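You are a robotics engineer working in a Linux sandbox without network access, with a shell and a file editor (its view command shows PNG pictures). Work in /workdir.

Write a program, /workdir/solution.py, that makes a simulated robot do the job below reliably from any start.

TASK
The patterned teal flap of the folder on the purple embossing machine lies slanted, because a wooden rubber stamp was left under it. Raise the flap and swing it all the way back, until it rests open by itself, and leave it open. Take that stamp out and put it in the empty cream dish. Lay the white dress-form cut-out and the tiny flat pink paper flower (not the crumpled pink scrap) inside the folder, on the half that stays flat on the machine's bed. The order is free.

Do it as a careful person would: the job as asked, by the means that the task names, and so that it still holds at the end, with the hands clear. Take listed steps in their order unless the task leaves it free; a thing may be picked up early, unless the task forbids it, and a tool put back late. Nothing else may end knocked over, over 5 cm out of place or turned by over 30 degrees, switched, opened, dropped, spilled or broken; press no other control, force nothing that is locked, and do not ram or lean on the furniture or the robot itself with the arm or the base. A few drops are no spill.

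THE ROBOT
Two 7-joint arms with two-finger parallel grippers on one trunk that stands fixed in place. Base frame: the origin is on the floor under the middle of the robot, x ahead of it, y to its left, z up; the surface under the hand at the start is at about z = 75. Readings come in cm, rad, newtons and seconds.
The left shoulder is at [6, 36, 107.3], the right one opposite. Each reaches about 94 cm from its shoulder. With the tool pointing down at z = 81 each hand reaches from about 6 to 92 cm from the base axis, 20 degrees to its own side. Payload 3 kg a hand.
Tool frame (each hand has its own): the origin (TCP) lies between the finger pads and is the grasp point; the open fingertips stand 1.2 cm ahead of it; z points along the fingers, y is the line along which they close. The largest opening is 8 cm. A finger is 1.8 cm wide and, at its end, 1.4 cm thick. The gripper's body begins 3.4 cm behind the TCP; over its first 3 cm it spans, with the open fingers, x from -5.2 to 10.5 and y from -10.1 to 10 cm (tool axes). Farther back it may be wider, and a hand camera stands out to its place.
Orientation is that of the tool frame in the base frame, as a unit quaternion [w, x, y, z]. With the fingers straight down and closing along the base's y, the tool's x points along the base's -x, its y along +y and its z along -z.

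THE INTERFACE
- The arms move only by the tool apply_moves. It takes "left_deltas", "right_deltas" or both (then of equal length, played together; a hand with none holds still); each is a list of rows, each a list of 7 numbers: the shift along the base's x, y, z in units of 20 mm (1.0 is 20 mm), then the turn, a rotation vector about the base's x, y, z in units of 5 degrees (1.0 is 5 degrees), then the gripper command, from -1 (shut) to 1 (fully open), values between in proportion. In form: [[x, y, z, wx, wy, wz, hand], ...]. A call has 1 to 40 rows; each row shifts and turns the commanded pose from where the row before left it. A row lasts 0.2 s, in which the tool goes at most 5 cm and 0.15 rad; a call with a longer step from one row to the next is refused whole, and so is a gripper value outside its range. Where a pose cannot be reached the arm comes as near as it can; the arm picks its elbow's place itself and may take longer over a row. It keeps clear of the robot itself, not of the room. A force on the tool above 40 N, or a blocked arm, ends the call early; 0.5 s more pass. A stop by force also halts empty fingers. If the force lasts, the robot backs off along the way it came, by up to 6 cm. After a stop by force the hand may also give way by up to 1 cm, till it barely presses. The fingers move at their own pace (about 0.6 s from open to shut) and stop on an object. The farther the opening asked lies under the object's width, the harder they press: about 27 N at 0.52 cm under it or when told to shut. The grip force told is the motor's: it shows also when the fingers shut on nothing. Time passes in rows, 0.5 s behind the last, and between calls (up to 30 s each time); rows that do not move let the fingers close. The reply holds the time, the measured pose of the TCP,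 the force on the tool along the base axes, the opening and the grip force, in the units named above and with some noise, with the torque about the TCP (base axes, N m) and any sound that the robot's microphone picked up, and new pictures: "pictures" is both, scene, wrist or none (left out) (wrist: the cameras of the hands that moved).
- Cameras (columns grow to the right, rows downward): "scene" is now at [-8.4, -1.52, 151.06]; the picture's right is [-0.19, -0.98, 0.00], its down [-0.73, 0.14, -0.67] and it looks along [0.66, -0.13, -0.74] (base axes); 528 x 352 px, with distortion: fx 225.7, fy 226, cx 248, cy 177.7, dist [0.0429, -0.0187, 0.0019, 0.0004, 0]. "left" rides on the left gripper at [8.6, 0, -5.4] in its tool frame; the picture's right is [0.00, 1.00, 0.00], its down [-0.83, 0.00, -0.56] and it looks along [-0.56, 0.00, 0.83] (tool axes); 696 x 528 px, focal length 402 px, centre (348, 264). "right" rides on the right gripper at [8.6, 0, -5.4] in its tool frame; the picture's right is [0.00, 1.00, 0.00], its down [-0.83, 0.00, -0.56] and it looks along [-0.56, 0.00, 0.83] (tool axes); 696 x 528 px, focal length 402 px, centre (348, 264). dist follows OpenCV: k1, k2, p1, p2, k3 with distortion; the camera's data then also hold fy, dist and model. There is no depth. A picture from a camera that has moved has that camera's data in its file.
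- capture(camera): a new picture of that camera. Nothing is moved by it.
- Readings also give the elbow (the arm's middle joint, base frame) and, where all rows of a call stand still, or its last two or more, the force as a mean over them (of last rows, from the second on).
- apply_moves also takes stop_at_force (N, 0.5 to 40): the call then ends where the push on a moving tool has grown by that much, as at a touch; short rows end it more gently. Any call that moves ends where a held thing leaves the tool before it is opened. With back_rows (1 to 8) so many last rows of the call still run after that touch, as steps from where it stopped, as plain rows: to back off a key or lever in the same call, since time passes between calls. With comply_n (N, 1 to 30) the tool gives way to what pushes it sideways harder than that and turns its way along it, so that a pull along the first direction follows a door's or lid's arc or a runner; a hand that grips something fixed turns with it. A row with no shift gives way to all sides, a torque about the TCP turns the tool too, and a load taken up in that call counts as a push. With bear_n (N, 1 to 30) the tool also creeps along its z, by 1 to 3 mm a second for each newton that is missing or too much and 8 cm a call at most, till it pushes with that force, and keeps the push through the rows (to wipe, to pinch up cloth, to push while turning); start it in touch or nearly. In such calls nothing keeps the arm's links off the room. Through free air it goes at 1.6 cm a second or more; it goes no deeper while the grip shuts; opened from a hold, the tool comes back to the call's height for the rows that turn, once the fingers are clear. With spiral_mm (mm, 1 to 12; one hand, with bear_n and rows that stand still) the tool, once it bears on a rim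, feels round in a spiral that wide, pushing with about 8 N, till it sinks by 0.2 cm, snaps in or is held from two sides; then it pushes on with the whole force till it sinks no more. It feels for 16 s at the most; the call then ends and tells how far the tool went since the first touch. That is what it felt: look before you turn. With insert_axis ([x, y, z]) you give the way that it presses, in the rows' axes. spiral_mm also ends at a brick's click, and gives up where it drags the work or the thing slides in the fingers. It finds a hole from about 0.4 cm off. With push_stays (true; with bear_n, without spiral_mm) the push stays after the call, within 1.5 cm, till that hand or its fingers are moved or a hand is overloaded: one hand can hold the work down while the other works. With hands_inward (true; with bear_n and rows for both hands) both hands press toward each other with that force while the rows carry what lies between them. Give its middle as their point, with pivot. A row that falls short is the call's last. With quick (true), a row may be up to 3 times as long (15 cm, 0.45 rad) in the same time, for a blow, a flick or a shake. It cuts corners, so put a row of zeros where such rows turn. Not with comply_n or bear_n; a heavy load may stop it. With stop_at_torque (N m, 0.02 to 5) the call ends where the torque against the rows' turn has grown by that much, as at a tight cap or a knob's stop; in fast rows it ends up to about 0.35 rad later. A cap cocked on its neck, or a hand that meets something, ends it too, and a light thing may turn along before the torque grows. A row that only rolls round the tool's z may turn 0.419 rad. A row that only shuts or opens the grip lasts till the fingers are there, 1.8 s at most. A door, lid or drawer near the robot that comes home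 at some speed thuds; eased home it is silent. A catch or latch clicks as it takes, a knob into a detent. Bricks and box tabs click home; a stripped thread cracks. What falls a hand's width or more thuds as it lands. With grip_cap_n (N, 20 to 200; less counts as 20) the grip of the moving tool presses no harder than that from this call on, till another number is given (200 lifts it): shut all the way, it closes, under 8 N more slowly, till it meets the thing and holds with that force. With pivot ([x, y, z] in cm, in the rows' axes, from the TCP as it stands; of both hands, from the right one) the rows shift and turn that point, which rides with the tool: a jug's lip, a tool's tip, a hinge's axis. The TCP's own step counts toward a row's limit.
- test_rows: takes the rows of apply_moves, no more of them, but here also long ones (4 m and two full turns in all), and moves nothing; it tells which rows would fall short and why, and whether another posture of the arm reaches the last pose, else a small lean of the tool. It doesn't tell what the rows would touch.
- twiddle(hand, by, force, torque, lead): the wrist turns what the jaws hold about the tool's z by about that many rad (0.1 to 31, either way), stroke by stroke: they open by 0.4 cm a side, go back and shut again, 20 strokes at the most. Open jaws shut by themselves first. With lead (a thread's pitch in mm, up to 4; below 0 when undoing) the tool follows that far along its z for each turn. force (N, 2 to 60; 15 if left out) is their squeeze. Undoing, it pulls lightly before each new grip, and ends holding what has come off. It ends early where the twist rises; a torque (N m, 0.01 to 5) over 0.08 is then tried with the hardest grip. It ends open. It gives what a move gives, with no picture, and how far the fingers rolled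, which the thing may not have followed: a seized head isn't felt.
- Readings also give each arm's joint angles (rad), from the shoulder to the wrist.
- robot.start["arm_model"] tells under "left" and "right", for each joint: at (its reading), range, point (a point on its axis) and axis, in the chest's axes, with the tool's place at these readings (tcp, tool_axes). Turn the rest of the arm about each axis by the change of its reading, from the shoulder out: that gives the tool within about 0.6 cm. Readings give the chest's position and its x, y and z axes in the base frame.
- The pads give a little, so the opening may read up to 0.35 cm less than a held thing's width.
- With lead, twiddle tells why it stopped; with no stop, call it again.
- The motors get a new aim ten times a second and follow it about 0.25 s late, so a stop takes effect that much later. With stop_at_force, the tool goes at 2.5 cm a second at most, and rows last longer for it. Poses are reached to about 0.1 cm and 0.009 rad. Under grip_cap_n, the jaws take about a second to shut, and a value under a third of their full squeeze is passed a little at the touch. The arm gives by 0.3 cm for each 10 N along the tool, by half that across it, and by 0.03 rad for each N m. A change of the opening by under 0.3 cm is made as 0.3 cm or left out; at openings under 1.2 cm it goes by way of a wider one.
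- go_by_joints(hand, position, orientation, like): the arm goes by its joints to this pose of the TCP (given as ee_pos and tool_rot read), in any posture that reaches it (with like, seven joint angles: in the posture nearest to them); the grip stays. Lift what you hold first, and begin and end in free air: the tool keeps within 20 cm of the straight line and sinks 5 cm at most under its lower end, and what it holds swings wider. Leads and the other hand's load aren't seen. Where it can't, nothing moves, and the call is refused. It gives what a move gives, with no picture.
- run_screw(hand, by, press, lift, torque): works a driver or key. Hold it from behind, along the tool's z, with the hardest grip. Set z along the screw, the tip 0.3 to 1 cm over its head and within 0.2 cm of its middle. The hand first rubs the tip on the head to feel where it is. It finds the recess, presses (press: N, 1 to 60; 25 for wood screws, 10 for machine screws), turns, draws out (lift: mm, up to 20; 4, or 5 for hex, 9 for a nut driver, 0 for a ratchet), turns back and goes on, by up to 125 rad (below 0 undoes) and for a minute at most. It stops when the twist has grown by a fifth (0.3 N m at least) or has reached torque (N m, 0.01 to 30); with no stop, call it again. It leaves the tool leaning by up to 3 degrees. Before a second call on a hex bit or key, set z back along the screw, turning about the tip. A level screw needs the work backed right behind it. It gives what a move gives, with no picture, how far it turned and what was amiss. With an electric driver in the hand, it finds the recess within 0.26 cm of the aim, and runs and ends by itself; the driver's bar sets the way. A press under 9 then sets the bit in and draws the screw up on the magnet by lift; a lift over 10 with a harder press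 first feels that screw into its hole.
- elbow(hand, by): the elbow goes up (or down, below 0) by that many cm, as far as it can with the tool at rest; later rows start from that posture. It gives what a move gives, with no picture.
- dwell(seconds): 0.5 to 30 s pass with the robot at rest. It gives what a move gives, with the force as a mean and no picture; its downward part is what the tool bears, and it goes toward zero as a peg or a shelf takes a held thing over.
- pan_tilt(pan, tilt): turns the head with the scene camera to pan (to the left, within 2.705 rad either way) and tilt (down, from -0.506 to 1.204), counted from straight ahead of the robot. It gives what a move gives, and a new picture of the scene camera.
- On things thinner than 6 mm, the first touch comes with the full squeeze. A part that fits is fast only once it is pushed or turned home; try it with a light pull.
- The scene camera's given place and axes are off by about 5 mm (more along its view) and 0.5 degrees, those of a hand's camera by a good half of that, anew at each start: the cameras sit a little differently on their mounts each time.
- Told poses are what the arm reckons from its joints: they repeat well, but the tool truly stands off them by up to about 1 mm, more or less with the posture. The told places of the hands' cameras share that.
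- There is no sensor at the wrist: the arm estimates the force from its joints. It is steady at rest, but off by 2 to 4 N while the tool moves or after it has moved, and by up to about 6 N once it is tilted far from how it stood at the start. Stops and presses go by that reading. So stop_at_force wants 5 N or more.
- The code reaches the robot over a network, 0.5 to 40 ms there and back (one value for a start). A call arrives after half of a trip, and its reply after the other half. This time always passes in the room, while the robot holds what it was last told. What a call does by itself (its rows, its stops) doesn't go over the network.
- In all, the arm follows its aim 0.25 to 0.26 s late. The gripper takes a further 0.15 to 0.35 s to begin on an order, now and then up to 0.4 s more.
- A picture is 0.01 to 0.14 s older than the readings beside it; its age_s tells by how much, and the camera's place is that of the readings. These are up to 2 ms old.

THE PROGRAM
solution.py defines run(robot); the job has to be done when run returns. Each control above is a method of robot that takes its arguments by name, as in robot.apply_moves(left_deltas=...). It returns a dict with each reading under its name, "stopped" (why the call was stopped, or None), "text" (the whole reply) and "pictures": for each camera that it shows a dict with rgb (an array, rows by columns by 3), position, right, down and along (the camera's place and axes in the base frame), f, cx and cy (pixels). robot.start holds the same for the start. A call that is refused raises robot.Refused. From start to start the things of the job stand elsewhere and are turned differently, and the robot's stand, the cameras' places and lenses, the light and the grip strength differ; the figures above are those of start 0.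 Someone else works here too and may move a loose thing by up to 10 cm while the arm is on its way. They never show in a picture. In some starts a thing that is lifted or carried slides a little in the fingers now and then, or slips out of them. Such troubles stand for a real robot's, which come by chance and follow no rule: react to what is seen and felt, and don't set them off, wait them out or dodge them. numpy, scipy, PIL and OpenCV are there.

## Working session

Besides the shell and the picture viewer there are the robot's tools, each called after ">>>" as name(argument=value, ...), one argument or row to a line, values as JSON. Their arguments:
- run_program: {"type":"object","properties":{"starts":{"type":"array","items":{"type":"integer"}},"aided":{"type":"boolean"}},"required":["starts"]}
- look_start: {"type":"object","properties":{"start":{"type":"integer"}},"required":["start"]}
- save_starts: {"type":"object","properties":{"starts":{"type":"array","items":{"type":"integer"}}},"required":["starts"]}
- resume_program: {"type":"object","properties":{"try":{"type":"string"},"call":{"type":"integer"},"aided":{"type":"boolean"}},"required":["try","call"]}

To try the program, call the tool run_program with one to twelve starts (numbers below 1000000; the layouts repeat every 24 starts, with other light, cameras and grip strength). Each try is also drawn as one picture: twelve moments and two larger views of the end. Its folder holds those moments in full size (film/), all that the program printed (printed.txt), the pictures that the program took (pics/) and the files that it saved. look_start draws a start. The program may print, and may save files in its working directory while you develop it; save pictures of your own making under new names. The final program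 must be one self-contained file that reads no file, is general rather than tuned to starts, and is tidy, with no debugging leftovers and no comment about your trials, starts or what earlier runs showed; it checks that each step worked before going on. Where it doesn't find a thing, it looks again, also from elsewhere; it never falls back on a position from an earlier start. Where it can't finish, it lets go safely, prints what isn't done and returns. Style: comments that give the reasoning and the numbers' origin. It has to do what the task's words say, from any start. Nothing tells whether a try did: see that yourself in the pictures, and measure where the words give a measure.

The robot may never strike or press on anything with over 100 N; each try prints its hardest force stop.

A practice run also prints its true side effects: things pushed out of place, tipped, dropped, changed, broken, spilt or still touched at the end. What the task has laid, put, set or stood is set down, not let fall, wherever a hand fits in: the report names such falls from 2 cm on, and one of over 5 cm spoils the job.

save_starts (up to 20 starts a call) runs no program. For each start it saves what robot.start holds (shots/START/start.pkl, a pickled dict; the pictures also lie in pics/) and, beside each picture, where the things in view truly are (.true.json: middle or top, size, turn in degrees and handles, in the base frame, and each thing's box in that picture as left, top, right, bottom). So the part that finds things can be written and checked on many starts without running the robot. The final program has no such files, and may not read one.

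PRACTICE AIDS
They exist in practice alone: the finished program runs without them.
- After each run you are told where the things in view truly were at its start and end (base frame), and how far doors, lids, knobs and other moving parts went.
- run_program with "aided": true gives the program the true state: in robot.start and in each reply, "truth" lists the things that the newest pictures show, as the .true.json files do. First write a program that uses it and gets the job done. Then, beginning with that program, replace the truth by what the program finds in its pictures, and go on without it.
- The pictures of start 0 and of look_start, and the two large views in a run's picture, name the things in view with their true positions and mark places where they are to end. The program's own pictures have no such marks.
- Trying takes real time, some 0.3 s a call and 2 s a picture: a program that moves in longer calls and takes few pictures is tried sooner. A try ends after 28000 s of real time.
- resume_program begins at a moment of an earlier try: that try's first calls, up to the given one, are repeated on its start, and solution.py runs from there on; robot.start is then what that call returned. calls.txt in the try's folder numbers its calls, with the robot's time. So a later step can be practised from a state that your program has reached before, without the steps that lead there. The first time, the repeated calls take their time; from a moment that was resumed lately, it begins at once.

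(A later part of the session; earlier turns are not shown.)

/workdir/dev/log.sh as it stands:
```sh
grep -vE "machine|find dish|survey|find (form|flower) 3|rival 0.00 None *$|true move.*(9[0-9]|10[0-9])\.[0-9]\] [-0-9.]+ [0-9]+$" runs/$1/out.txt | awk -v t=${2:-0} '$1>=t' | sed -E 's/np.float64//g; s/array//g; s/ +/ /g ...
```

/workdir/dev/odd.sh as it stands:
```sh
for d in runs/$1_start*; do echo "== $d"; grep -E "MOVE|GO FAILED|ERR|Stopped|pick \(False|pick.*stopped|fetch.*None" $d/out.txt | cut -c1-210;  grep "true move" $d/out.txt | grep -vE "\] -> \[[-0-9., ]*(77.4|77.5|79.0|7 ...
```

>>> run_program(
  starts=[112,113,114,115,116,117,118,119,120,121,122,123],
  aided=true,
)

```text
start 112: the program ran to its end; ended at 292 s after 127 calls; force stops 0; side effects: none; picture: runs/051_start112/film.png
truly, at the start (base frame, cm): embossing folder lid middle [86.1, -7.2, 81.4], turned to 20.5 degrees (shut 0.0, open 150.0); rubber stamp middle [85.9, -10.5, 80.2], turned -90.0 degrees; dish top [73.3, 9.7, 75.7], turned 179.0 degrees; chipboard dress form middle [61.8, -10.0, 75.2], turned -90.0 degrees; embossing folder top [85.9, -7.5, 78.9], turned -90.0 degrees; paper flower middle [61.0, -2.0, 75.3], turned -90.0 degrees; punch lever middle [71.8, -27.5, 80.6], turned to -0.0 degrees (shut 0.0, open 20.0); bead tub middle [63.0, 9.0, 77.8], turned -90.0 degrees; circle punch middle [68.5, -29.5, 77.5], turned -90.0 degrees; paper pad middle [66.4, -45.4, 75.2], turned -110.0 degrees; card kit pack middle [71.2, -42.9, 75.6], turned -110.0 degrees; card strip middle [65.5, -18.5, 75.0], turned -86.0 degrees; cream rosette middle [78.6, -42.7, 76.7]; card blank middle [45.0, -50.0, 75.0], turned -90.0 degrees; blush rosette middle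 [82.2, -46.0, 78.6]; bead dish middle [73.3, 9.7, 76.6], turned 179.0 degrees
truly, at the end (base frame, cm): embossing folder lid middle [86.1, 4.9, 82.4], turned to 150.0 degrees (shut 0.0, open 150.0); rubber stamp middle [73.2, 9.8, 77.5], turned -137.0 degrees; dish top [73.3, 9.7, 75.7], turned 179.0 degrees; chipboard dress form middle [83.6, -10.4, 79.0], turned -90.0 degrees; embossing folder top [85.9, -7.5, 78.9], turned -90.0 degrees; paper flower middle [81.9, -5.3, 79.1], turned -67.0 degrees; punch lever middle [71.8, -27.5, 80.6], turned to -0.0 degrees (shut 0.0, open 20.0); card blank middle [45.0, -50.0, 75.0], turned -90.0 degrees; punch ram middle [71.5, -27.5, 78.6], slid to -0.0 (shut 0.0, open 1.6); card strip middle [65.5, -18.5, 75.0], turned -86.0 degrees; circle punch middle [68.5, -29.5, 77.5], turned -90.0 degrees; bead tub middle [63.0, 9.0, 77.8], turned -90.0 degrees; paper pad middle [66.4, -45.4, 75.2], turned -110.0 degrees; card kit pack middle [71.2, -42.9, 75.6], turned -110.0 degrees; bead dish middle [73.3, 9.7, 76.6], turned 179.0 degrees; cream rosette middle [78.6, -42.7, 76.7]
truly, parts that move: embossing folder lid turns from 0 (shut) to 150 (open) degrees: 20.5 at the start, 19.4 to 150 on the way, 150 at the end; punch lever turns from 0 (shut) to 20 (open) degrees: -0 at the start, -0 to -0 on the way, -0 at the end; embosser bed slides from 0 (shut) to 228 (open) mm: -0 at the start, -0 to -0 on the way, -0 at the end; embosser crank turns from 0 (shut) to 360 (open) degrees: -0 at the start, -0 to -0 on the way, -0 at the end; embosser roller turns from 0 (shut) to 360 (open) degrees: -0 at the start, -0 to -0 on the way, -0 at the end; punch ram slides from 0 (shut) to 16 (open) mm: -0 at the start, -0 to -0 on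 the way, -0 at the end
Done: the flap lies open, the stamp is in the dish, the form and the flower are in the folder.

start 113: the program ran to its end; ended at 269 s after 108 calls; force stops 0; side effects: none; picture: runs/051_start113/film.png
truly, at the start (base frame, cm): embossing folder lid middle [81.1, -2.2, 81.4], turned to 20.5 degrees (shut 0.0, open 150.0); rubber stamp middle [80.9, -5.5, 80.2], turned -90.0 degrees; dish top [73.8, 14.5, 75.7], turned -164.0 degrees; chipboard dress form middle [56.8, -5.0, 75.2], turned -90.0 degrees; embossing folder top [80.9, -2.5, 78.9], turned -90.0 degrees; paper flower middle [56.0, 3.0, 75.3], turned -90.0 degrees; punch lever middle [66.8, -22.5, 80.6], turned to -0.0 degrees (shut 0.0, open 20.0); circle punch middle [63.5, -24.5, 77.5], turned -90.0 degrees; bead tub middle [58.0, 14.0, 77.8], turned -90.0 degrees; card strip middle [60.5, -13.5, 75.0], turned -86.0 degrees; bead dish middle [73.8, 14.5, 76.6], turned -164.0 degrees; card kit pack middle [66.2, -37.9, 75.6], turned -110.0 degrees; paper pad middle [61.4, -40.4, 75.2], turned -110.0 degrees; cream rosette middle [73.6, -37.7, 76.7]; crumpled paper scrap middle [80.4, -18.8, 76.0]; blush rosette middle [77.2, -41.0, 78.6]
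truly, at the end (base frame, cm): embossing folder lid middle [81.1, 9.9, 82.4], turned to 150.0 degrees (shut 0.0, open 150.0); rubber stamp middle [73.7, 14.4, 77.4], turned -117.0 degrees; dish top [73.8, 14.5, 75.7], turned -164.0 degrees; chipboard dress form middle [79.3, -5.4, 79.0], turned -90.0 degrees; embossing folder top [80.9, -2.5, 78.9], turned -90.0 degrees; paper flower middle [77.2, -0.3, 79.1], turned -65.0 degrees; punch lever middle [66.8, -22.5, 80.6], turned to -0.0 degrees (shut 0.0, open 20.0); card blank middle [40.0, -45.0, 75.0], turned -90.0 degrees; bead tub middle [58.0, 14.0, 77.8], turned -90.0 degrees; punch ram middle [66.5, -22.5, 78.6], slid to -0.0 (shut 0.0, open 1.6); paper pad middle [61.4, -40.4, 75.2], turned -110.0 degrees; circle punch middle [63.5, -24.5, 77.5], turned -90.0 degrees; card kit pack middle [66.2, -37.9, 75.6], turned -110.0 degrees; card strip middle [60.5, -13.5, 75.0], turned -86.0 degrees; cream rosette middle [73.6, -37.7, 76.7]; blush rosette middle [77.2, -41.0, 78.6]
truly, parts that move: embossing folder lid turns from 0 (shut) to 150 (open) degrees: 20.5 at the start, 20.5 to 150 on the way, 150 at the end; punch lever turns from 0 (shut) to 20 (open) degrees: -0 at the start, -0 to -0 on the way, -0 at the end; embosser bed slides from 0 (shut) to 228 (open) mm: -0 at the start, -0 to -0 on the way, 0 at the end; embosser crank turns from 0 (shut) to 360 (open) degrees: -0 at the start, -0 to -0 on the way, 0 at the end; embosser roller turns from 0 (shut) to 360 (open) degrees: -0 at the start, -0 to -0 on the way, 0 at the end; punch ram slides from 0 (shut) to 16 (open) mm: -0 at the start, -0 to -0 on the way, -0 at the end
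Done: the flap lies open, the stamp is in the dish, the form and the flower are in the folder.

start 114: the program ran to its end; ended at 261 s after 109 calls; force stops 0; side effects: none; picture: runs/051_start114/film.png
truly, at the start (base frame, cm): embossing folder lid middle [86.1, -7.2, 81.4], turned to 20.5 degrees (shut 0.0, open 150.0); rubber stamp middle [85.9, -10.5, 80.2], turned -90.0 degrees; dish top [73.5, 8.9, 75.7], turned -88.0 degrees; chipboard dress form middle [61.8, -10.0, 75.2], turned -90.0 degrees; embossing folder top [85.9, -7.5, 78.9], turned -90.0 degrees; paper flower middle [61.0, -2.0, 75.3], turned -90.0 degrees; punch lever middle [71.8, -27.5, 80.6], turned to -0.0 degrees (shut 0.0, open 20.0); circle punch middle [68.5, -29.5, 77.5], turned -90.0 degrees; card kit pack middle [71.2, -42.9, 75.6], turned -110.0 degrees; paper pad middle [66.4, -45.4, 75.2], turned -110.0 degrees; bead tub middle [63.0, 9.0, 77.8], turned -90.0 degrees; card strip middle [65.5, -18.5, 75.0], turned -86.0 degrees; cream rosette middle [78.6, -42.7, 76.7]; blush rosette middle [82.2, -46.0, 78.6]; powder jar lid middle [82.8, -47.0, 77.6], turned -90.0 degrees; card blank middle [45.0, -50.0, 75.0], turned -90.0 degrees
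truly, at the end (base frame, cm): embossing folder lid middle [86.1, 4.9, 82.4], turned to 150.0 degrees (shut 0.0, open 150.0); rubber stamp middle [73.5, 8.7, 77.5], turned -134.0 degrees; dish top [73.5, 8.9, 75.7], turned -88.0 degrees; chipboard dress form middle [84.0, -10.3, 79.0], turned -89.0 degrees; embossing folder top [85.9, -7.5, 78.9], turned -90.0 degrees; paper flower middle [81.9, -5.3, 79.1], turned -68.0 degrees; punch lever middle [71.8, -27.5, 80.6], turned to -0.0 degrees (shut 0.0, open 20.0); card blank middle [45.0, -50.0, 75.0], turned -90.0 degrees; punch ram middle [71.5, -27.5, 78.6], slid to -0.0 (shut 0.0, open 1.6); card strip middle [65.5, -18.5, 75.0], turned -86.0 degrees; circle punch middle [68.5, -29.5, 77.5], turned -90.0 degrees; bead tub middle [63.0, 9.0, 77.8], turned -90.0 degrees; paper pad middle [66.4, -45.4, 75.2], turned -110.0 degrees; card kit pack middle [71.2, -42.9, 75.6], turned -110.0 degrees; bead dish middle [73.5, 8.9, 76.6], turned -88.0 degrees; cream rosette middle [78.6, -42.7, 76.7]
truly, parts that move: embossing folder lid turns from 0 (shut) to 150 (open) degrees: 20.5 at the start, 20.5 to 150 on the way, 150 at the end; punch lever turns from 0 (shut) to 20 (open) degrees: -0 at the start, -0 to -0 on the way, -0 at the end; embosser bed slides from 0 (shut) to 228 (open) mm: -0 at the start, -0 to -0 on the way, -0 at the end; embosser crank turns from 0 (shut) to 360 (open) degrees: -0 at the start, -0 to -0 on the way, -0 at the end; embosser roller turns from 0 (shut) to 360 (open) degrees: -0 at the start, -0 to -0 on the way, -0 at the end; punch ram slides from 0 (shut) to 16 (open) mm: -0 at the start, -0 to -0 on the way, -0 at the end
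Done: the flap lies open, the stamp is in the dish, the form and the flower are in the folder.

start 115: the program ran to its end; ended at 248 s after 106 calls; force stops 0; side effects: none; picture: runs/051_start115/film.png
truly, at the start (base frame, cm): embossing folder lid middle [81.1, -7.2, 81.4], turned to 20.5 degrees (shut 0.0, open 150.0); rubber stamp middle [80.9, -10.5, 80.2], turned -90.0 degrees; dish top [64.4, -2.0, 75.7], turned -20.0 degrees; chipboard dress form middle [56.8, -10.0, 75.2], turned -90.0 degrees; embossing folder top [80.9, -7.5, 78.9], turned -90.0 degrees; paper flower middle [56.0, -2.0, 75.3], turned -90.0 degrees; bead tub middle [58.0, 9.0, 77.8], turned -90.0 degrees; bead dish middle [64.4, -2.0, 76.6], turned -20.0 degrees; punch lever middle [66.8, -27.5, 80.6], turned to -0.0 degrees (shut 0.0, open 20.0); circle punch middle [63.5, -29.5, 77.5], turned -90.0 degrees; card strip middle [60.5, -18.5, 75.0], turned -86.0 degrees; paper pad middle [61.4, -45.4, 75.2], turned -110.0 degrees; card kit pack middle [66.2, -42.9, 75.6], turned -110.0 degrees; embosser bed middle [81.1, -7.5, 78.5], slid to -0.0 (shut 0.0, open 22.8)
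truly, at the end (base frame, cm): embossing folder lid middle [81.1, 4.9, 82.4], turned to 150.0 degrees (shut 0.0, open 150.0); rubber stamp middle [64.5, -2.2, 77.4], turned -92.0 degrees; dish top [64.4, -2.0, 75.7], turned -20.0 degrees; chipboard dress form middle [79.1, -10.3, 79.0], turned -90.0 degrees; embossing folder top [80.9, -7.5, 78.9], turned -90.0 degrees; paper flower middle [77.0, -5.2, 79.1], turned -69.0 degrees; punch lever middle [66.8, -27.5, 80.6], turned to -0.0 degrees (shut 0.0, open 20.0); circle punch middle [63.5, -29.5, 77.5], turned -90.0 degrees; card strip middle [60.5, -18.5, 75.0], turned -86.0 degrees; card blank middle [40.0, -50.0, 75.0], turned -90.0 degrees; bead tub middle [58.0, 9.0, 77.8], turned -90.0 degrees; paper pad middle [61.4, -45.4, 75.2], turned -110.0 degrees; card kit pack middle [66.2, -42.9, 75.6], turned -110.0 degrees; cream rosette middle [73.6, -42.7, 76.7]; blush rosette middle [77.2, -46.0, 78.6]; bead dish middle [64.4, -2.0, 76.6], turned -20.0 degrees
truly, parts that move: embossing folder lid turns from 0 (shut) to 150 (open) degrees: 20.5 at the start, 20.5 to 150 on the way, 150 at the end; punch lever turns from 0 (shut) to 20 (open) degrees: -0 at the start, -0 to -0 on the way, -0 at the end; embosser bed slides from 0 (shut) to 228 (open) mm: -0 at the start, -0 to -0 on the way, 0 at the end; embosser crank turns from 0 (shut) to 360 (open) degrees: -0 at the start, -0 to -0 on the way, 0 at the end; embosser roller turns from 0 (shut) to 360 (open) degrees: -0 at the start, -0 to -0 on the way, 0 at the end; punch ram slides from 0 (shut) to 16 (open) mm: -0 at the start, -0 to -0 on the way, -0 at the end
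Done: the flap lies open, the stamp is in the dish, the form and the flower are in the folder.

start 116: the program ran to its end; ended at 284 s after 110 calls; force stops 0; side effects: none; picture: runs/051_start116/film.png
truly, at the start (base frame, cm): embossing folder lid middle [76.1, 2.8, 81.4], turned to 20.5 degrees (shut 0.0, open 150.0); rubber stamp middle [75.9, -0.5, 80.2], turned -90.0 degrees; dish top [66.8, 19.9, 75.7], turned -88.0 degrees; chipboard dress form middle [51.8, 0.0, 75.2], turned -90.0 degrees; embossing folder top [75.9, 2.5, 78.9], turned -90.0 degrees; paper flower middle [51.0, 8.0, 75.3], turned -90.0 degrees; punch lever middle [61.8, -17.5, 80.6], turned to -0.0 degrees (shut 0.0, open 20.0); bead tub middle [53.0, 19.0, 77.8], turned -90.0 degrees; bead dish middle [66.8, 19.9, 76.6], turned -88.0 degrees; circle punch middle [58.5, -19.5, 77.5], turned -90.0 degrees; card strip middle [55.5, -8.5, 75.0], turned -86.0 degrees; card kit pack middle [61.2, -32.9, 75.6], turned -110.0 degrees; paper pad middle [56.4, -35.4, 75.2], turned -110.0 degrees; cream rosette middle [68.6, -32.7, 76.7]; crumpled paper scrap middle [75.4, -13.8, 76.0]; blush rosette middle [72.2, -36.0, 78.6]
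truly, at the end (base frame, cm): embossing folder lid middle [76.1, 14.9, 82.4], turned to 150.0 degrees (shut 0.0, open 150.0); rubber stamp middle [66.7, 19.7, 77.4], turned -120.0 degrees; dish top [66.8, 19.9, 75.7], turned -88.0 degrees; chipboard dress form middle [74.1, -0.4, 79.0], turned -90.0 degrees; embossing folder top [75.9, 2.5, 78.9], turned -90.0 degrees; paper flower middle [72.1, 4.7, 79.1], turned -66.0 degrees; bead tub middle [53.0, 19.0, 77.8], turned -90.0 degrees; punch lever middle [61.8, -17.5, 80.6], turned to -0.0 degrees (shut 0.0, open 20.0); paper pad middle [56.4, -35.4, 75.2], turned -110.0 degrees; punch ram middle [61.5, -17.5, 78.6], slid to -0.0 (shut 0.0, open 1.6); card kit pack middle [61.2, -32.9, 75.6], turned -110.0 degrees; card blank middle [35.0, -40.0, 75.0], turned -90.0 degrees; circle punch middle [58.5, -19.5, 77.5], turned -90.0 degrees; cream rosette middle [68.6, -32.7, 76.7]; bead dish middle [66.8, 19.9, 76.6], turned -88.0 degrees; blush rosette middle [72.2, -36.0, 78.6]
truly, parts that move: embossing folder lid turns from 0 (shut) to 150 (open) degrees: 20.5 at the start, 20.5 to 150 on the way, 150 at the end; punch lever turns from 0 (shut) to 20 (open) degrees: -0 at the start, -0 to -0 on the way, -0 at the end; embosser bed slides from 0 (shut) to 228 (open) mm: -0 at the start, -0 to -0 on the way, 0 at the end; punch ram slides from 0 (shut) to 16 (open) mm: -0 at the start, -0 to -0 on the way, -0 at the end; embosser crank turns from 0 (shut) to 360 (open) degrees: -0 at the start, -0 to -0 on the way, 0 at the end; embosser roller turns from 0 (shut) to 360 (open) degrees: -0 at the start, -0 to -0 on the way, 0 at the end
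Done: the flap lies open, the stamp is in the dish, the form and the flower are in the folder.

start 117: the program ran to its end; ended at 260 s after 106 calls; force stops 0; side effects: none; picture: runs/051_start117/film.png
truly, at the start (base frame, cm): embossing folder lid middle [76.1, -2.2, 81.4], turned to 20.5 degrees (shut 0.0, open 150.0); rubber stamp middle [75.9, -5.5, 80.2], turned -90.0 degrees; dish top [62.6, 15.8, 75.7], turned 168.0 degrees; chipboard dress form middle [51.8, -5.0, 75.2], turned -90.0 degrees; embossing folder top [75.9, -2.5, 78.9], turned -90.0 degrees; paper flower middle [51.0, 3.0, 75.3], turned -90.0 degrees; bead tub middle [53.0, 14.0, 77.8], turned -90.0 degrees; punch lever middle [61.8, -22.5, 80.6], turned to -0.0 degrees (shut 0.0, open 20.0); bead dish middle [62.6, 15.8, 76.6], turned 168.0 degrees; circle punch middle [58.5, -24.5, 77.5], turned -90.0 degrees; card strip middle [55.5, -13.5, 75.0], turned -86.0 degrees; embosser crank middle [88.5, -15.2, 87.7], turned to -0.0 degrees (shut 0.0, open 360.0); crumpled paper scrap middle [75.4, -18.8, 76.0]; embosser bed middle [76.1, -2.5, 78.5], slid to -0.0 (shut 0.0, open 22.8)
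truly, at the end (base frame, cm): embossing folder lid middle [76.1, 9.9, 82.4], turned to 150.0 degrees (shut 0.0, open 150.0); rubber stamp middle [62.6, 15.7, 77.4], turned -90.0 degrees; dish top [62.6, 15.8, 75.7], turned 168.0 degrees; chipboard dress form middle [74.4, -5.4, 79.0], turned -90.0 degrees; embossing folder top [75.9, -2.5, 78.9], turned -90.0 degrees; paper flower middle [72.0, -0.3, 79.1], turned -69.0 degrees; punch lever middle [61.8, -22.5, 80.6], turned to -0.0 degrees (shut 0.0, open 20.0); punch ram middle [61.5, -22.5, 78.6], slid to -0.0 (shut 0.0, open 1.6); bead tub middle [53.0, 14.0, 77.8], turned -90.0 degrees; circle punch middle [58.5, -24.5, 77.5], turned -90.0 degrees; paper pad middle [56.4, -40.4, 75.2], turned -110.0 degrees; card kit pack middle [61.2, -37.9, 75.6], turned -110.0 degrees; card blank middle [35.0, -45.0, 75.0], turned -90.0 degrees; card strip middle [55.5, -13.5, 75.0], turned -86.0 degrees; bead dish middle [62.6, 15.8, 76.6], turned 168.0 degrees; cream rosette middle [68.6, -37.7, 76.7]
truly, parts that move: embossing folder lid turns from 0 (shut) to 150 (open) degrees: 20.5 at the start, 20.5 to 150 on the way, 150 at the end; punch lever turns from 0 (shut) to 20 (open) degrees: -0 at the start, -0 to -0 on the way, -0 at the end; embosser crank turns from 0 (shut) to 360 (open) degrees: -0 at the start, -0 to 0.1 on the way, 0.1 at the end; embosser bed slides from 0 (shut) to 228 (open) mm: -0 at the start, -0 to -0 on the way, 0 at the end; punch ram slides from 0 (shut) to 16 (open) mm: -0 at the start, -0 to -0 on the way, -0 at the end; embosser roller turns from 0 (shut) to 360 (open) degrees: -0 at the start, -0 to 0.1 on the way, 0.1 at the end
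Done: the flap lies open, the stamp is in the dish, the form and the flower are in the folder.

start 118: the program ran to its end; ended at 251 s after 106 calls; force stops 0; side effects: none; picture: runs/051_start118/film.png
truly, at the start (base frame, cm): embossing folder lid middle [76.1, -7.2, 81.4], turned to 20.5 degrees (shut 0.0, open 150.0); rubber stamp middle [75.9, -10.5, 80.2], turned -90.0 degrees; dish top [59.8, -1.9, 75.7], turned -9.0 degrees; chipboard dress form middle [51.8, -10.0, 75.2], turned -90.0 degrees; embossing folder top [75.9, -7.5, 78.9], turned -90.0 degrees; paper flower middle [51.0, -2.0, 75.3], turned -90.0 degrees; punch lever middle [61.8, -27.5, 80.6], turned to -0.0 degrees (shut 0.0, open 20.0); circle punch middle [58.5, -29.5, 77.5], turned -90.0 degrees; embosser crank middle [88.5, -20.2, 87.7], turned to -0.0 degrees (shut 0.0, open 360.0); crumpled paper scrap middle [75.4, -23.8, 76.0]; bead tub middle [53.0, 9.0, 77.8], turned -90.0 degrees; card strip middle [55.5, -18.5, 75.0], turned -86.0 degrees; cream rosette middle [68.6, -42.7, 76.7]; blush rosette middle [72.2, -46.0, 78.6]; card kit pack middle [61.2, -42.9, 75.6], turned -110.0 degrees; rinse glass middle [85.0, -28.0, 79.3], turned -90.0 degrees
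truly, at the end (base frame, cm): embossing folder lid middle [76.1, 4.9, 82.4], turned to 150.0 degrees (shut 0.0, open 150.0); rubber stamp middle [59.8, -2.1, 77.4], turned -89.0 degrees; dish top [59.8, -1.9, 75.7], turned -9.0 degrees; chipboard dress form middle [73.6, -10.4, 79.0], turned -90.0 degrees; embossing folder top [75.9, -7.5, 78.9], turned -90.0 degrees; paper flower middle [72.0, -5.3, 79.1], turned -67.0 degrees; punch lever middle [61.8, -27.5, 80.6], turned to -0.0 degrees (shut 0.0, open 20.0); circle punch middle [58.5, -29.5, 77.5], turned -90.0 degrees; card strip middle [55.5, -18.5, 75.0], turned -86.0 degrees; paper pad middle [56.4, -45.4, 75.2], turned -110.0 degrees; bead tub middle [53.0, 9.0, 77.8], turned -90.0 degrees; card kit pack middle [61.2, -42.9, 75.6], turned -110.0 degrees; card blank middle [35.0, -50.0, 75.0], turned -90.0 degrees; cream rosette middle [68.6, -42.7, 76.7]; blush rosette middle [72.2, -46.0, 78.6]; crumpled paper scrap middle [75.4, -23.8, 76.0]
truly, parts that move: embossing folder lid turns from 0 (shut) to 150 (open) degrees: 20.5 at the start, 20.5 to 150 on the way, 150 at the end; punch lever turns from 0 (shut) to 20 (open) degrees: -0 at the start, -0 to -0 on the way, -0 at the end; embosser crank turns from 0 (shut) to 360 (open) degrees: -0 at the start, -0 to -0 on the way, 0 at the end; embosser bed slides from 0 (shut) to 228 (open) mm: -0 at the start, -0 to -0 on the way, 0 at the end; embosser roller turns from 0 (shut) to 360 (open) degrees: -0 at the start, -0 to -0 on the way, 0 at the end; punch ram slides from 0 (shut) to 16 (open) mm: -0 at the start, -0 to -0 on the way, -0 at the end
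Done: the flap lies open, the stamp is in the dish, the form and the flower are in the folder.

start 119: the program ran to its end; ended at 482 s after 198 calls; force stops 0; side effects: none; picture: runs/051_start119/film.png
truly, at the start (base frame, cm): embossing folder lid middle [76.1, -2.2, 81.4], turned to 20.5 degrees (shut 0.0, open 150.0); rubber stamp middle [75.9, -5.5, 80.2], turned -90.0 degrees; dish top [60.3, 4.1, 75.7], turned 90.0 degrees; chipboard dress form middle [51.8, -5.0, 75.2], turned -90.0 degrees; embossing folder top [75.9, -2.5, 78.9], turned -90.0 degrees; paper flower middle [51.0, 3.0, 75.3], turned -90.0 degrees; punch lever middle [61.8, -22.5, 80.6], turned to -0.0 degrees (shut 0.0, open 20.0); bead tub middle [53.0, 14.0, 77.8], turned -90.0 degrees; circle punch middle [58.5, -24.5, 77.5], turned -90.0 degrees; card strip middle [55.5, -13.5, 75.0], turned -86.0 degrees; card kit pack middle [61.2, -37.9, 75.6], turned -110.0 degrees; paper pad middle [56.4, -40.4, 75.2], turned -110.0 degrees; bead dish middle [60.3, 4.1, 76.6], turned 90.0 degrees; cream rosette middle [68.6, -37.7, 76.7]; crumpled paper scrap middle [75.4, -18.8, 76.0]; blush rosette middle [72.2, -41.0, 78.6]
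truly, at the end (base frame, cm): embossing folder lid middle [76.1, 9.9, 82.4], turned to 150.0 degrees (shut 0.0, open 150.0); rubber stamp middle [60.4, 4.1, 77.4], turned 90.0 degrees; dish top [60.3, 4.1, 75.7], turned 90.0 degrees; chipboard dress form middle [74.1, -5.2, 79.0], turned -90.0 degrees; embossing folder top [75.9, -2.5, 78.9], turned -90.0 degrees; paper flower middle [72.0, -0.2, 79.1], turned -69.0 degrees; punch lever middle [61.8, -22.5, 80.6], turned to -0.0 degrees (shut 0.0, open 20.0); punch ram middle [61.5, -22.5, 78.6], slid to -0.0 (shut 0.0, open 1.6); bead tub middle [53.0, 14.0, 77.8], turned -90.0 degrees; paper pad middle [56.4, -40.4, 75.2], turned -110.0 degrees; circle punch middle [58.5, -24.5, 77.5], turned -90.0 degrees; card kit pack middle [61.2, -37.9, 75.6], turned -110.0 degrees; card blank middle [35.0, -45.0, 75.0], turned -90.0 degrees; card strip middle [55.5, -13.5, 75.0], turned -86.0 degrees; cream rosette middle [68.6, -37.7, 76.7]; blush rosette middle [72.2, -41.0, 78.6]
truly, parts that move: embossing folder lid turns from 0 (shut) to 150 (open) degrees: 20.5 at the start, 20.5 to 150 on the way, 150 at the end; punch lever turns from 0 (shut) to 20 (open) degrees: -0 at the start, -0 to -0 on the way, -0 at the end; embosser bed slides from 0 (shut) to 228 (open) mm: -0 at the start, -0 to -0 on the way, 0 at the end; embosser crank turns from 0 (shut) to 360 (open) degrees: -0 at the start, -0 to -0 on the way, 0 at the end; embosser roller turns from 0 (shut) to 360 (open) degrees: -0 at the start, -0 to -0 on the way, 0 at the end; punch ram slides from 0 (shut) to 16 (open) mm: -0 at the start, -0 to -0 on the way, -0 at the end
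Done: the flap lies open, the stamp is in the dish, the form and the flower are in the folder.

start 120: the program ran to its end; ended at 255 s after 106 calls; force stops 0; side effects: none; picture: runs/051_start120/film.png
truly, at the start (base frame, cm): embossing folder lid middle [81.1, -7.2, 81.4], turned to 20.5 degrees (shut 0.0, open 150.0); rubber stamp middle [80.9, -10.5, 80.2], turned -90.0 degrees; dish top [71.0, 9.7, 75.7], turned -19.0 degrees; chipboard dress form middle [56.8, -10.0, 75.2], turned -90.0 degrees; embossing folder top [80.9, -7.5, 78.9], turned -90.0 degrees; paper flower middle [56.0, -2.0, 75.3], turned -90.0 degrees; bead tub middle [58.0, 9.0, 77.8], turned -90.0 degrees; bead dish middle [71.0, 9.7, 76.6], turned -19.0 degrees; punch lever middle [66.8, -27.5, 80.6], turned to -0.0 degrees (shut 0.0, open 20.0); card strip middle [60.5, -18.5, 75.0], turned -86.0 degrees; circle punch middle [63.5, -29.5, 77.5], turned -90.0 degrees
truly, at the end (base frame, cm): embossing folder lid middle [81.1, 4.9, 82.4], turned to 150.0 degrees (shut 0.0, open 150.0); rubber stamp middle [71.0, 9.5, 77.4], turned -104.0 degrees; dish top [71.0, 9.7, 75.7], turned -19.0 degrees; chipboard dress form middle [79.1, -10.4, 79.0], turned -89.0 degrees; embossing folder top [80.9, -7.5, 78.9], turned -90.0 degrees; paper flower middle [76.9, -5.3, 79.1], turned -64.0 degrees; punch lever middle [66.8, -27.5, 80.6], turned to -0.0 degrees (shut 0.0, open 20.0); circle punch middle [63.5, -29.5, 77.5], turned -90.0 degrees; card strip middle [60.5, -18.5, 75.0], turned -86.0 degrees; card blank middle [40.0, -50.0, 75.0], turned -90.0 degrees; bead tub middle [58.0, 9.0, 77.8], turned -90.0 degrees; paper pad middle [61.4, -45.4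, 75.2], turned -110.0 degrees; card kit pack middle [66.2, -42.9, 75.6], turned -110.0 degrees; cream rosette middle [73.6, -42.7, 76.7]; bead dish middle [71.0, 9.7, 76.6], turned -19.0 degrees; blush rosette middle [77.2, -46.0, 78.6]
truly, parts that move: embossing folder lid turns from 0 (shut) to 150 (open) degrees: 20.5 at the start, 20.5 to 150 on the way, 150 at the end; punch lever turns from 0 (shut) to 20 (open) degrees: -0 at the start, -0 to -0 on the way, -0 at the end; embosser bed slides from 0 (shut) to 228 (open) mm: -0 at the start, -0 to -0 on the way, 0 at the end; embosser crank turns from 0 (shut) to 360 (open) degrees: -0 at the start, -0 to -0 on the way, 0 at the end; embosser roller turns from 0 (shut) to 360 (open) degrees: -0 at the start, -0 to -0 on the way, 0 at the end; punch ram slides from 0 (shut) to 16 (open) mm: -0 at the start, -0 to -0 on the way, -0 at the end
Done: the flap lies open, the stamp is in the dish, the form and the flower are in the folder.

start 121: the program ran to its end; ended at 354 s after 145 calls; force stops 0; side effects: none; picture: runs/051_start121/film.png
truly, at the start (base frame, cm): embossing folder lid middle [76.1, -2.2, 81.4], turned to 20.5 degrees (shut 0.0, open 150.0); rubber stamp middle [75.9, -5.5, 80.2], turned -90.0 degrees; dish top [62.8, 16.0, 75.7], turned -83.0 degrees; chipboard dress form middle [51.8, -5.0, 75.2], turned -90.0 degrees; embossing folder top [75.9, -2.5, 78.9], turned -90.0 degrees; punch lever middle [61.8, -22.5, 80.6], turned to -0.0 degrees (shut 0.0, open 20.0); circle punch middle [58.5, -24.5, 77.5], turned -90.0 degrees; cream rosette middle [68.6, -37.7, 76.7]; blush rosette middle [72.2, -41.0, 78.6]; card kit pack middle [61.2, -37.9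, 75.6], turned -110.0 degrees; pearl paint cap middle [78.2, -45.8, 83.2], turned 10.0 degrees; pearl paint cap middle [76.3, -47.8, 83.2], turned -30.0 degrees; powder jar lid middle [72.8, -42.0, 77.6], turned -90.0 degrees; bead dish middle [62.8, 16.0, 76.6], turned -83.0 degrees; paper pad middle [56.4, -40.4, 75.2], turned -110.0 degrees; bead tub middle [53.0, 14.0, 77.8], turned -90.0 degrees
truly, at the end (base frame, cm): embossing folder lid middle [76.1, 9.9, 82.4], turned to 150.0 degrees (shut 0.0, open 150.0); rubber stamp middle [62.8, 15.8, 77.4], turned -90.0 degrees; dish top [62.8, 16.0, 75.7], turned -83.0 degrees; chipboard dress form middle [73.9, -5.4, 79.0], turned -90.0 degrees; embossing folder top [75.9, -2.5, 78.9], turned -90.0 degrees; paper flower middle [72.0, -0.3, 79.1], turned -64.0 degrees; punch lever middle [61.8, -22.5, 80.6], turned to -0.0 degrees (shut 0.0, open 20.0); punch ram middle [61.5, -22.5, 78.6], slid to -0.0 (shut 0.0, open 1.6); bead tub middle [53.0, 14.0, 77.8], turned -90.0 degrees; paper pad middle [56.4, -40.4, 75.2], turned -110.0 degrees; circle punch middle [58.5, -24.5, 77.5], turned -90.0 degrees; card kit pack middle [61.2, -37.9, 75.6], turned -110.0 degrees; card blank middle [35.0, -45.0, 75.0], turned -90.0 degrees; card strip middle [55.5, -13.5, 75.0], turned -86.0 degrees; bead dish middle [62.8, 16.0, 76.6], turned -83.0 degrees; cream rosette middle [68.6, -37.7, 76.7]
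truly, parts that move: embossing folder lid turns from 0 (shut) to 150 (open) degrees: 20.5 at the start, 20.5 to 150 on the way, 150 at the end; punch lever turns from 0 (shut) to 20 (open) degrees: -0 at the start, -0 to -0 on the way, -0 at the end; embosser bed slides from 0 (shut) to 228 (open) mm: -0 at the start, -0 to -0 on the way, 0 at the end; embosser crank turns from 0 (shut) to 360 (open) degrees: -0 at the start, -0 to -0 on the way, 0 at the end; embosser roller turns from 0 (shut) to 360 (open) degrees: -0 at the start, -0 to -0 on the way, 0 at the end; punch ram slides from 0 (shut) to 16 (open) mm: -0 at the start, -0 to -0 on the way, -0 at the end
Done: the flap lies open, the stamp is in the dish, the form and the flower are in the folder.

start 122: the program ran to its end; ended at 258 s after 106 calls; force stops 0; side effects: none; picture: runs/051_start122/film.png
truly, at the start (base frame, cm): embossing folder lid middle [76.1, -2.2, 81.4], turned to 20.5 degrees (shut 0.0, open 150.0); rubber stamp middle [75.9, -5.5, 80.2], turned -90.0 degrees; dish top [63.4, 14.8, 75.7], turned -167.0 degrees; chipboard dress form middle [51.8, -5.0, 75.2], turned -90.0 degrees; embossing folder top [75.9, -2.5, 78.9], turned -90.0 degrees; paper flower middle [51.0, 3.0, 75.3], turned -90.0 degrees; punch lever middle [61.8, -22.5, 80.6], turned to -0.0 degrees (shut 0.0, open 20.0); bead tub middle [53.0, 14.0, 77.8], turned -90.0 degrees; bead dish middle [63.4, 14.8, 76.6], turned -167.0 degrees; circle punch middle [58.5, -24.5, 77.5], turned -90.0 degrees; card kit pack middle [61.2, -37.9, 75.6], turned -109.0 degrees; cream rosette middle [68.6, -37.7, 76.7]; blush rosette middle [72.2, -41.0, 78.6]; paper pad middle [56.4, -40.4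, 75.2], turned -109.0 degrees; pearl paint cap middle [76.3, -47.8, 83.2], turned -30.0 degrees; pearl paint cap middle [78.2, -45.8, 83.2], turned 10.0 degrees
truly, at the end (base frame, cm): embossing folder lid middle [76.1, 9.9, 82.4], turned to 150.0 degrees (shut 0.0, open 150.0); rubber stamp middle [63.5, 14.7, 77.4], turned -90.0 degrees; dish top [63.4, 14.8, 75.7], turned -167.0 degrees; chipboard dress form middle [74.2, -5.3, 79.0], turned -90.0 degrees; embossing folder top [75.9, -2.5, 78.9], turned -90.0 degrees; paper flower middle [72.0, -0.2, 79.1], turned -69.0 degrees; punch lever middle [61.8, -22.5, 80.6], turned to -0.0 degrees (shut 0.0, open 20.0); punch ram middle [61.5, -22.5, 78.6], slid to -0.0 (shut 0.0, open 1.6); bead tub middle [53.0, 14.0, 77.8], turned -90.0 degrees; paper pad middle [56.4, -40.4, 75.2], turned -109.0 degrees; circle punch middle [58.5, -24.5, 77.5], turned -90.0 degrees; card kit pack middle [61.2, -37.9, 75.6], turned -109.0 degrees; card blank middle [35.0, -45.0, 75.0], turned -90.0 degrees; card strip middle [55.5, -13.5, 75.0], turned -86.0 degrees; bead dish middle [63.4, 14.8, 76.6], turned -167.0 degrees; cream rosette middle [68.6, -37.7, 76.7]
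truly, parts that move: embossing folder lid turns from 0 (shut) to 150 (open) degrees: 20.5 at the start, 20.5 to 150 on the way, 150 at the end; punch lever turns from 0 (shut) to 20 (open) degrees: -0 at the start, -0 to -0 on the way, -0 at the end; embosser bed slides from 0 (shut) to 228 (open) mm: -0 at the start, -0 to -0 on the way, 0 at the end; embosser crank turns from 0 (shut) to 360 (open) degrees: -0 at the start, -0 to -0 on the way, 0 at the end; embosser roller turns from 0 (shut) to 360 (open) degrees: -0 at the start, -0 to -0 on the way, 0 at the end; punch ram slides from 0 (shut) to 16 (open) mm: -0 at the start, -0 to -0 on the way, -0 at the end
Done: the flap lies open, the stamp is in the dish, the form and the flower are in the folder.

start 123: the program ran to its end; ended at 254 s after 106 calls; force stops 0; side effects: none; picture: runs/051_start123/film.png
truly, at the start (base frame, cm): embossing folder lid middle [86.1, -12.2, 81.4], turned to 20.5 degrees (shut 0.0, open 150.0); rubber stamp middle [85.9, -15.5, 80.2], turned -90.0 degrees; dish top [78.1, 3.6, 75.7], turned -176.0 degrees; chipboard dress form middle [61.8, -15.0, 75.2], turned -90.0 degrees; embossing folder top [85.9, -12.5, 78.9], turned -90.0 degrees; paper flower middle [61.0, -7.0, 75.3], turned -90.0 degrees; card strip middle [65.5, -23.5, 75.0], turned -86.0 degrees; punch lever middle [71.8, -32.5, 80.6], turned to -0.0 degrees (shut 0.0, open 20.0); bead tub middle [63.0, 4.0, 77.8], turned -90.0 degrees; punch ram middle [71.5, -32.5, 78.6], slid to -0.0 (shut 0.0, open 1.6); circle punch middle [68.5, -34.5, 77.5], turned -90.0 degrees; card blank middle [45.0, -55.0, 75.0], turned -90.0 degrees; bead dish middle [78.1, 3.6, 76.6], turned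 -176.0 degrees
truly, at the end (base frame, cm): embossing folder lid middle [86.1, -0.1, 82.4], turned to 150.0 degrees (shut 0.0, open 150.0); rubber stamp middle [78.1, 3.4, 77.4], turned -122.0 degrees; dish top [78.1, 3.6, 75.7], turned -176.0 degrees; chipboard dress form middle [84.1, -15.3, 79.0], turned -91.0 degrees; embossing folder top [85.9, -12.5, 78.9], turned -90.0 degrees; paper flower middle [82.0, -10.3, 79.1], turned -67.0 degrees; punch lever middle [71.8, -32.5, 80.6], turned to -0.0 degrees (shut 0.0, open 20.0); card strip middle [65.5, -23.5, 75.0], turned -86.0 degrees; punch ram middle [71.5, -32.5, 78.6], slid to -0.0 (shut 0.0, open 1.6); circle punch middle [68.5, -34.5, 77.5], turned -90.0 degrees; card blank middle [45.0, -55.0, 75.0], turned -90.0 degrees; paper pad middle [66.4, -50.4, 75.2], turned -110.0 degrees; bead tub middle [63.0, 4.0, 77.8], turned -90.0 degrees; card kit pack middle [71.2, -47.9, 75.6], turned -110.0 degrees
truly, parts that move: embossing folder lid turns from 0 (shut) to 150 (open) degrees: 20.5 at the start, 20.5 to 150 on the way, 150 at the end; punch lever turns from 0 (shut) to 20 (open) degrees: -0 at the start, -0 to -0 on the way, -0 at the end; punch ram slides from 0 (shut) to 16 (open) mm: -0 at the start, -0 to -0 on the way, -0 at the end; embosser bed slides from 0 (shut) to 228 (open) mm: -0 at the start, -0 to -0 on the way, 0 at the end; embosser crank turns from 0 (shut) to 360 (open) degrees: -0 at the start, -0 to -0 on the way, 0 at the end; embosser roller turns from 0 (shut) to 360 (open) degrees: -0 at the start, -0 to -0 on the way, 0 at the end
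Done: the flap lies open, the stamp is in the dish, the form and the flower are in the folder.
```

```bash
cd /workdir; cp -r src dev/src_051; bash dev/odd.sh 051 | sed 's/  */ /g; s/np.float64//g; s/array//g' | cut -c1-170; echo; bash dev/log.sh 051_start112 40 16; echo; bash dev/log.sh 051_start119 40 30
```

```text
== runs/051_start112
72 MOVE right stopped in row 1 (right hand): the held thing left the tool; the commanded pose is now the measured off [13.76 0.04 0.01 -0.11 -0.02 -0.02]
== runs/051_start113
== runs/051_start114
== runs/051_start115
== runs/051_start116
== runs/051_start117
== runs/051_start118
== runs/051_start119
80 MOVE right stopped in row 6 (right hand): the held thing left the tool; the commanded pose is now the measured off [ 0.06 0.09 0.05 -0.12 0.24 -0.01]
103 fetch ('stamp', 'dish', (98.0), None) cpu 1
103 fetch ('stamp', 'dish', 150.0, None) cpu 1
103 fetch ('stamp', 'folder', (98.0), None) cpu 1
103 fetch ('stamp', 'folder', 150.0, None) cpu 1
103 fetch ('stamp', 'dish', (98.0), None) cpu 1
131 MOVE right None off [-0.02 0.07 -1.18 0. 0. 0. ]
157 fetch ('stamp', 'dish', (98.0), None) cpu 1
157 fetch ('stamp', 'dish', 150.0, None) cpu 1
230 fetch ('stamp', 'dish', (98.0), None) cpu 0
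230 fetch ('stamp', 'dish', 150.0, None) cpu 0
230 fetch ('stamp', 'folder', (98.0), None) cpu 1
284 fetch ('stamp', 'dish', (150.0), None) cpu 0
284 fetch ('stamp', 'dish', 101.0, None) cpu 0
86 true move rubber stamp [75.9, -5.5, 80.2] -> [62.9, -4.8, 76.6] -66.0 90
139 true move rubber stamp [62.9, -4.8, 76.6] -> [62.0, -5.8, 76.3] -60.0 180
143 find stamp 3 pic 14 fit 0.16 rival 0.00 None 
== runs/051_start120
== runs/051_start121
173 MOVE right stopped in row 6 (right hand): the held thing left the tool; the commanded pose is now the measured off [-12.77 0.1 0.03 -0.23 0.23 -0.11]
179 true move chipboard dress form [51.8, -5.0, 75.2] -> [58.1, -5.0, 75.2] -90.0 0
== runs/051_start122
== runs/051_start123

44 true move rubber stamp [85.9, -10.5, 80.2] -> [88.8, -11.3, 80.2] -65.0 0
48 find stamp 3 pic 5 fit 0.61 rival 0.18 (([ 88.73, -11.36, 78.9 ]), 116) [-0.07 -0.06 0. ]
48 fetch ('stamp', 'dish', (99.0), ('right', ([ 88.28, -11.58, 81.49, 26. , 10.96, -22.47]), 5.8))
60 find stamp 1 pic 6 fit 0.49 rival 0.14 (([ 88.73, -11.48, 78.9 ]), 116) [-0.07 -0.18 0. ]
70 pick (True, 5.73, 39.8, None)
72 MOVE right stopped in row 1 (right hand): the held thing left the tool; the commanded pose is now the measured off [13.76 0.04 0.01 -0.11 -0.02 -0.02]
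79 true move rubber stamp [88.8, -11.3, 80.2] -> [88.2, -11.4, 80.2] -58.0 0
83 find stamp 3 pic 9 fit 0.63 rival 0.22 (([ 88.13, -11.36, 78.9 ]), 122) [-0.07 0.04 0. ]
83 fetch ('stamp', 'dish', (99.0), ('right', ([ 87.79, -11.58, 81.53, 32. , 10.6 , -16.96]), 5.8))
96 find stamp 1 pic 10 fit 0.54 rival 0.12 (([ 88.13, -11.48, 78.9 ]), 122) [-0.07 -0.08 0. ]
106 pick (True, 5.73, 39.8, None)
114 true move rubber stamp [88.2, -11.4, 80.2] -> [73.2, 9.4, 81.7] -134.0 5
121 set_down (([ 72.73, 9.91, 80.1 , -45. , -11.34, -18.28]), 5.73)
126 true move rubber stamp [73.2, 9.4, 81.7] -> [73.2, 9.8, 77.5] -137.0 3
130 find stamp 3 pic 14 fit 0.53 rival 0.18 (([73.21, 9.71, 76.2 ]), 44) [ 0.01 -0.09 0.1 ]
130 swing (150.0, ('left', ([ 82.94, 0.83, 90.95, 1.17, -8.8 , -15.06]), ([ 82.94, 9.42, 85.05, 0.61, -34.99, -2.12])))

51 find stamp 3 pic 5 fit 0.64 rival 0.15 (([75.63, -5.46, 78.9 ]), 90) [-0.27 0.04 0. ]
51 fetch ('stamp', 'dish', (98.0), ('right', ([75.63, -5.62, 81.59, 0. , 8. , 0. ]), 5.8))
67 find stamp 1 pic 6 fit 0.65 rival 0.15 (([75.83, -5.46, 78.9 ]), 90) [-0.07 0.04 0. ]
76 pick (True, 5.8, 42.9, None)
80 MOVE right stopped in row 6 (right hand): the held thing left the tool; the commanded pose is now the measured off [ 0.06 0.09 0.05 -0.12 0.24 -0.01]
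86 true move rubber stamp [75.9, -5.5, 80.2] -> [62.9, -4.8, 76.6] -66.0 90
89 find stamp 3 pic 9 fit 0.43 rival 0.13 (([62.95, -4.66, 75. ]), 114) [0.05 0.14 0. ]
89 tumbled stamp 3 ('fit 0.33', 90, 21, (3.2, 5.8), ([-0.19, 0.17, 0.23])) (([-13. , -8.94, 76.6 ]), -66.0, 90)
103 tumbled stamp 5 ('fit 0.31', 90, 22, (3.2, 5.8), ([-0.09, 0.13, 0.02])) (([-13. , -8.94, 76.6 ]), -66.0, 90)
103 fetch ('stamp', 'dish', (98.0), None)
103 fetch ('stamp', 'dish', 150.0, None)
103 fetch ('stamp', 'folder', (98.0), None)
103 fetch ('stamp', 'folder', 150.0, None)
103 fetch ('stamp', 'dish', (98.0), None)
103 drag ('stamp', ([-13.09, -8.81, 76.62]), ('right', ([-13.09, -8.81, 79.42]), ([-60., 0., 0.]), ([-3.83, -3.21, 0. ])))
122 touch right [62.84 -4.65 79.41] F [0.1, 0.0, 1.7]
131 MOVE right None off [-0.02 0.07 -1.18 0. 0. 0. ]
139 true move rubber stamp [62.9, -4.8, 76.6] -> [62.0, -5.8, 76.3] -60.0 180
143 tumbled stamp 3 ('fit 0.37', -180, -151, (3.2, 5.8), ([-0.12, 0.1 , -0.14])) (([-13.9 , -9.94, 76.3 ]), -60.0, 180)
157 tumbled stamp 5 ('fit 0.36', -180, -151, (3.2, 5.8), ([-0.13, 0.08, -0.05])) (([-13.9 , -9.94, 76.3 ]), -60.0, 180)
157 fetch ('stamp', 'dish', (98.0), None)
157 fetch ('stamp', 'dish', 150.0, None)
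157 fetch ('stamp', 'folder', (98.0), ('left', ([ 61.42, -6.15, 76.88, -150.96, 21.56, -22.35]), 5.8))
182 touch left [61.43 -6.24 77.26] F [-1.3, -0.9, 1.3]
184 touch left [61.46 -6.12 77.2 ] F [-0.5, -2.2, 0.3]
187 pick (True, 5.8, 43.1, None)
199 touch left [72.63 -4.63 82.17] F [-1.7, -0.8, 1.6]
202 touch left [72.61 -4.64 82.14] F [-0.9, -1.0, 0.4]
206 set_down (([ 72.62, -4.64, 81.71, 29.93, 17.46, -30.33]), 5.8)
213 true move rubber stamp [62.0, -5.8, 76.3] -> [72.6, -4.8, 80.5] 124.0 90
```

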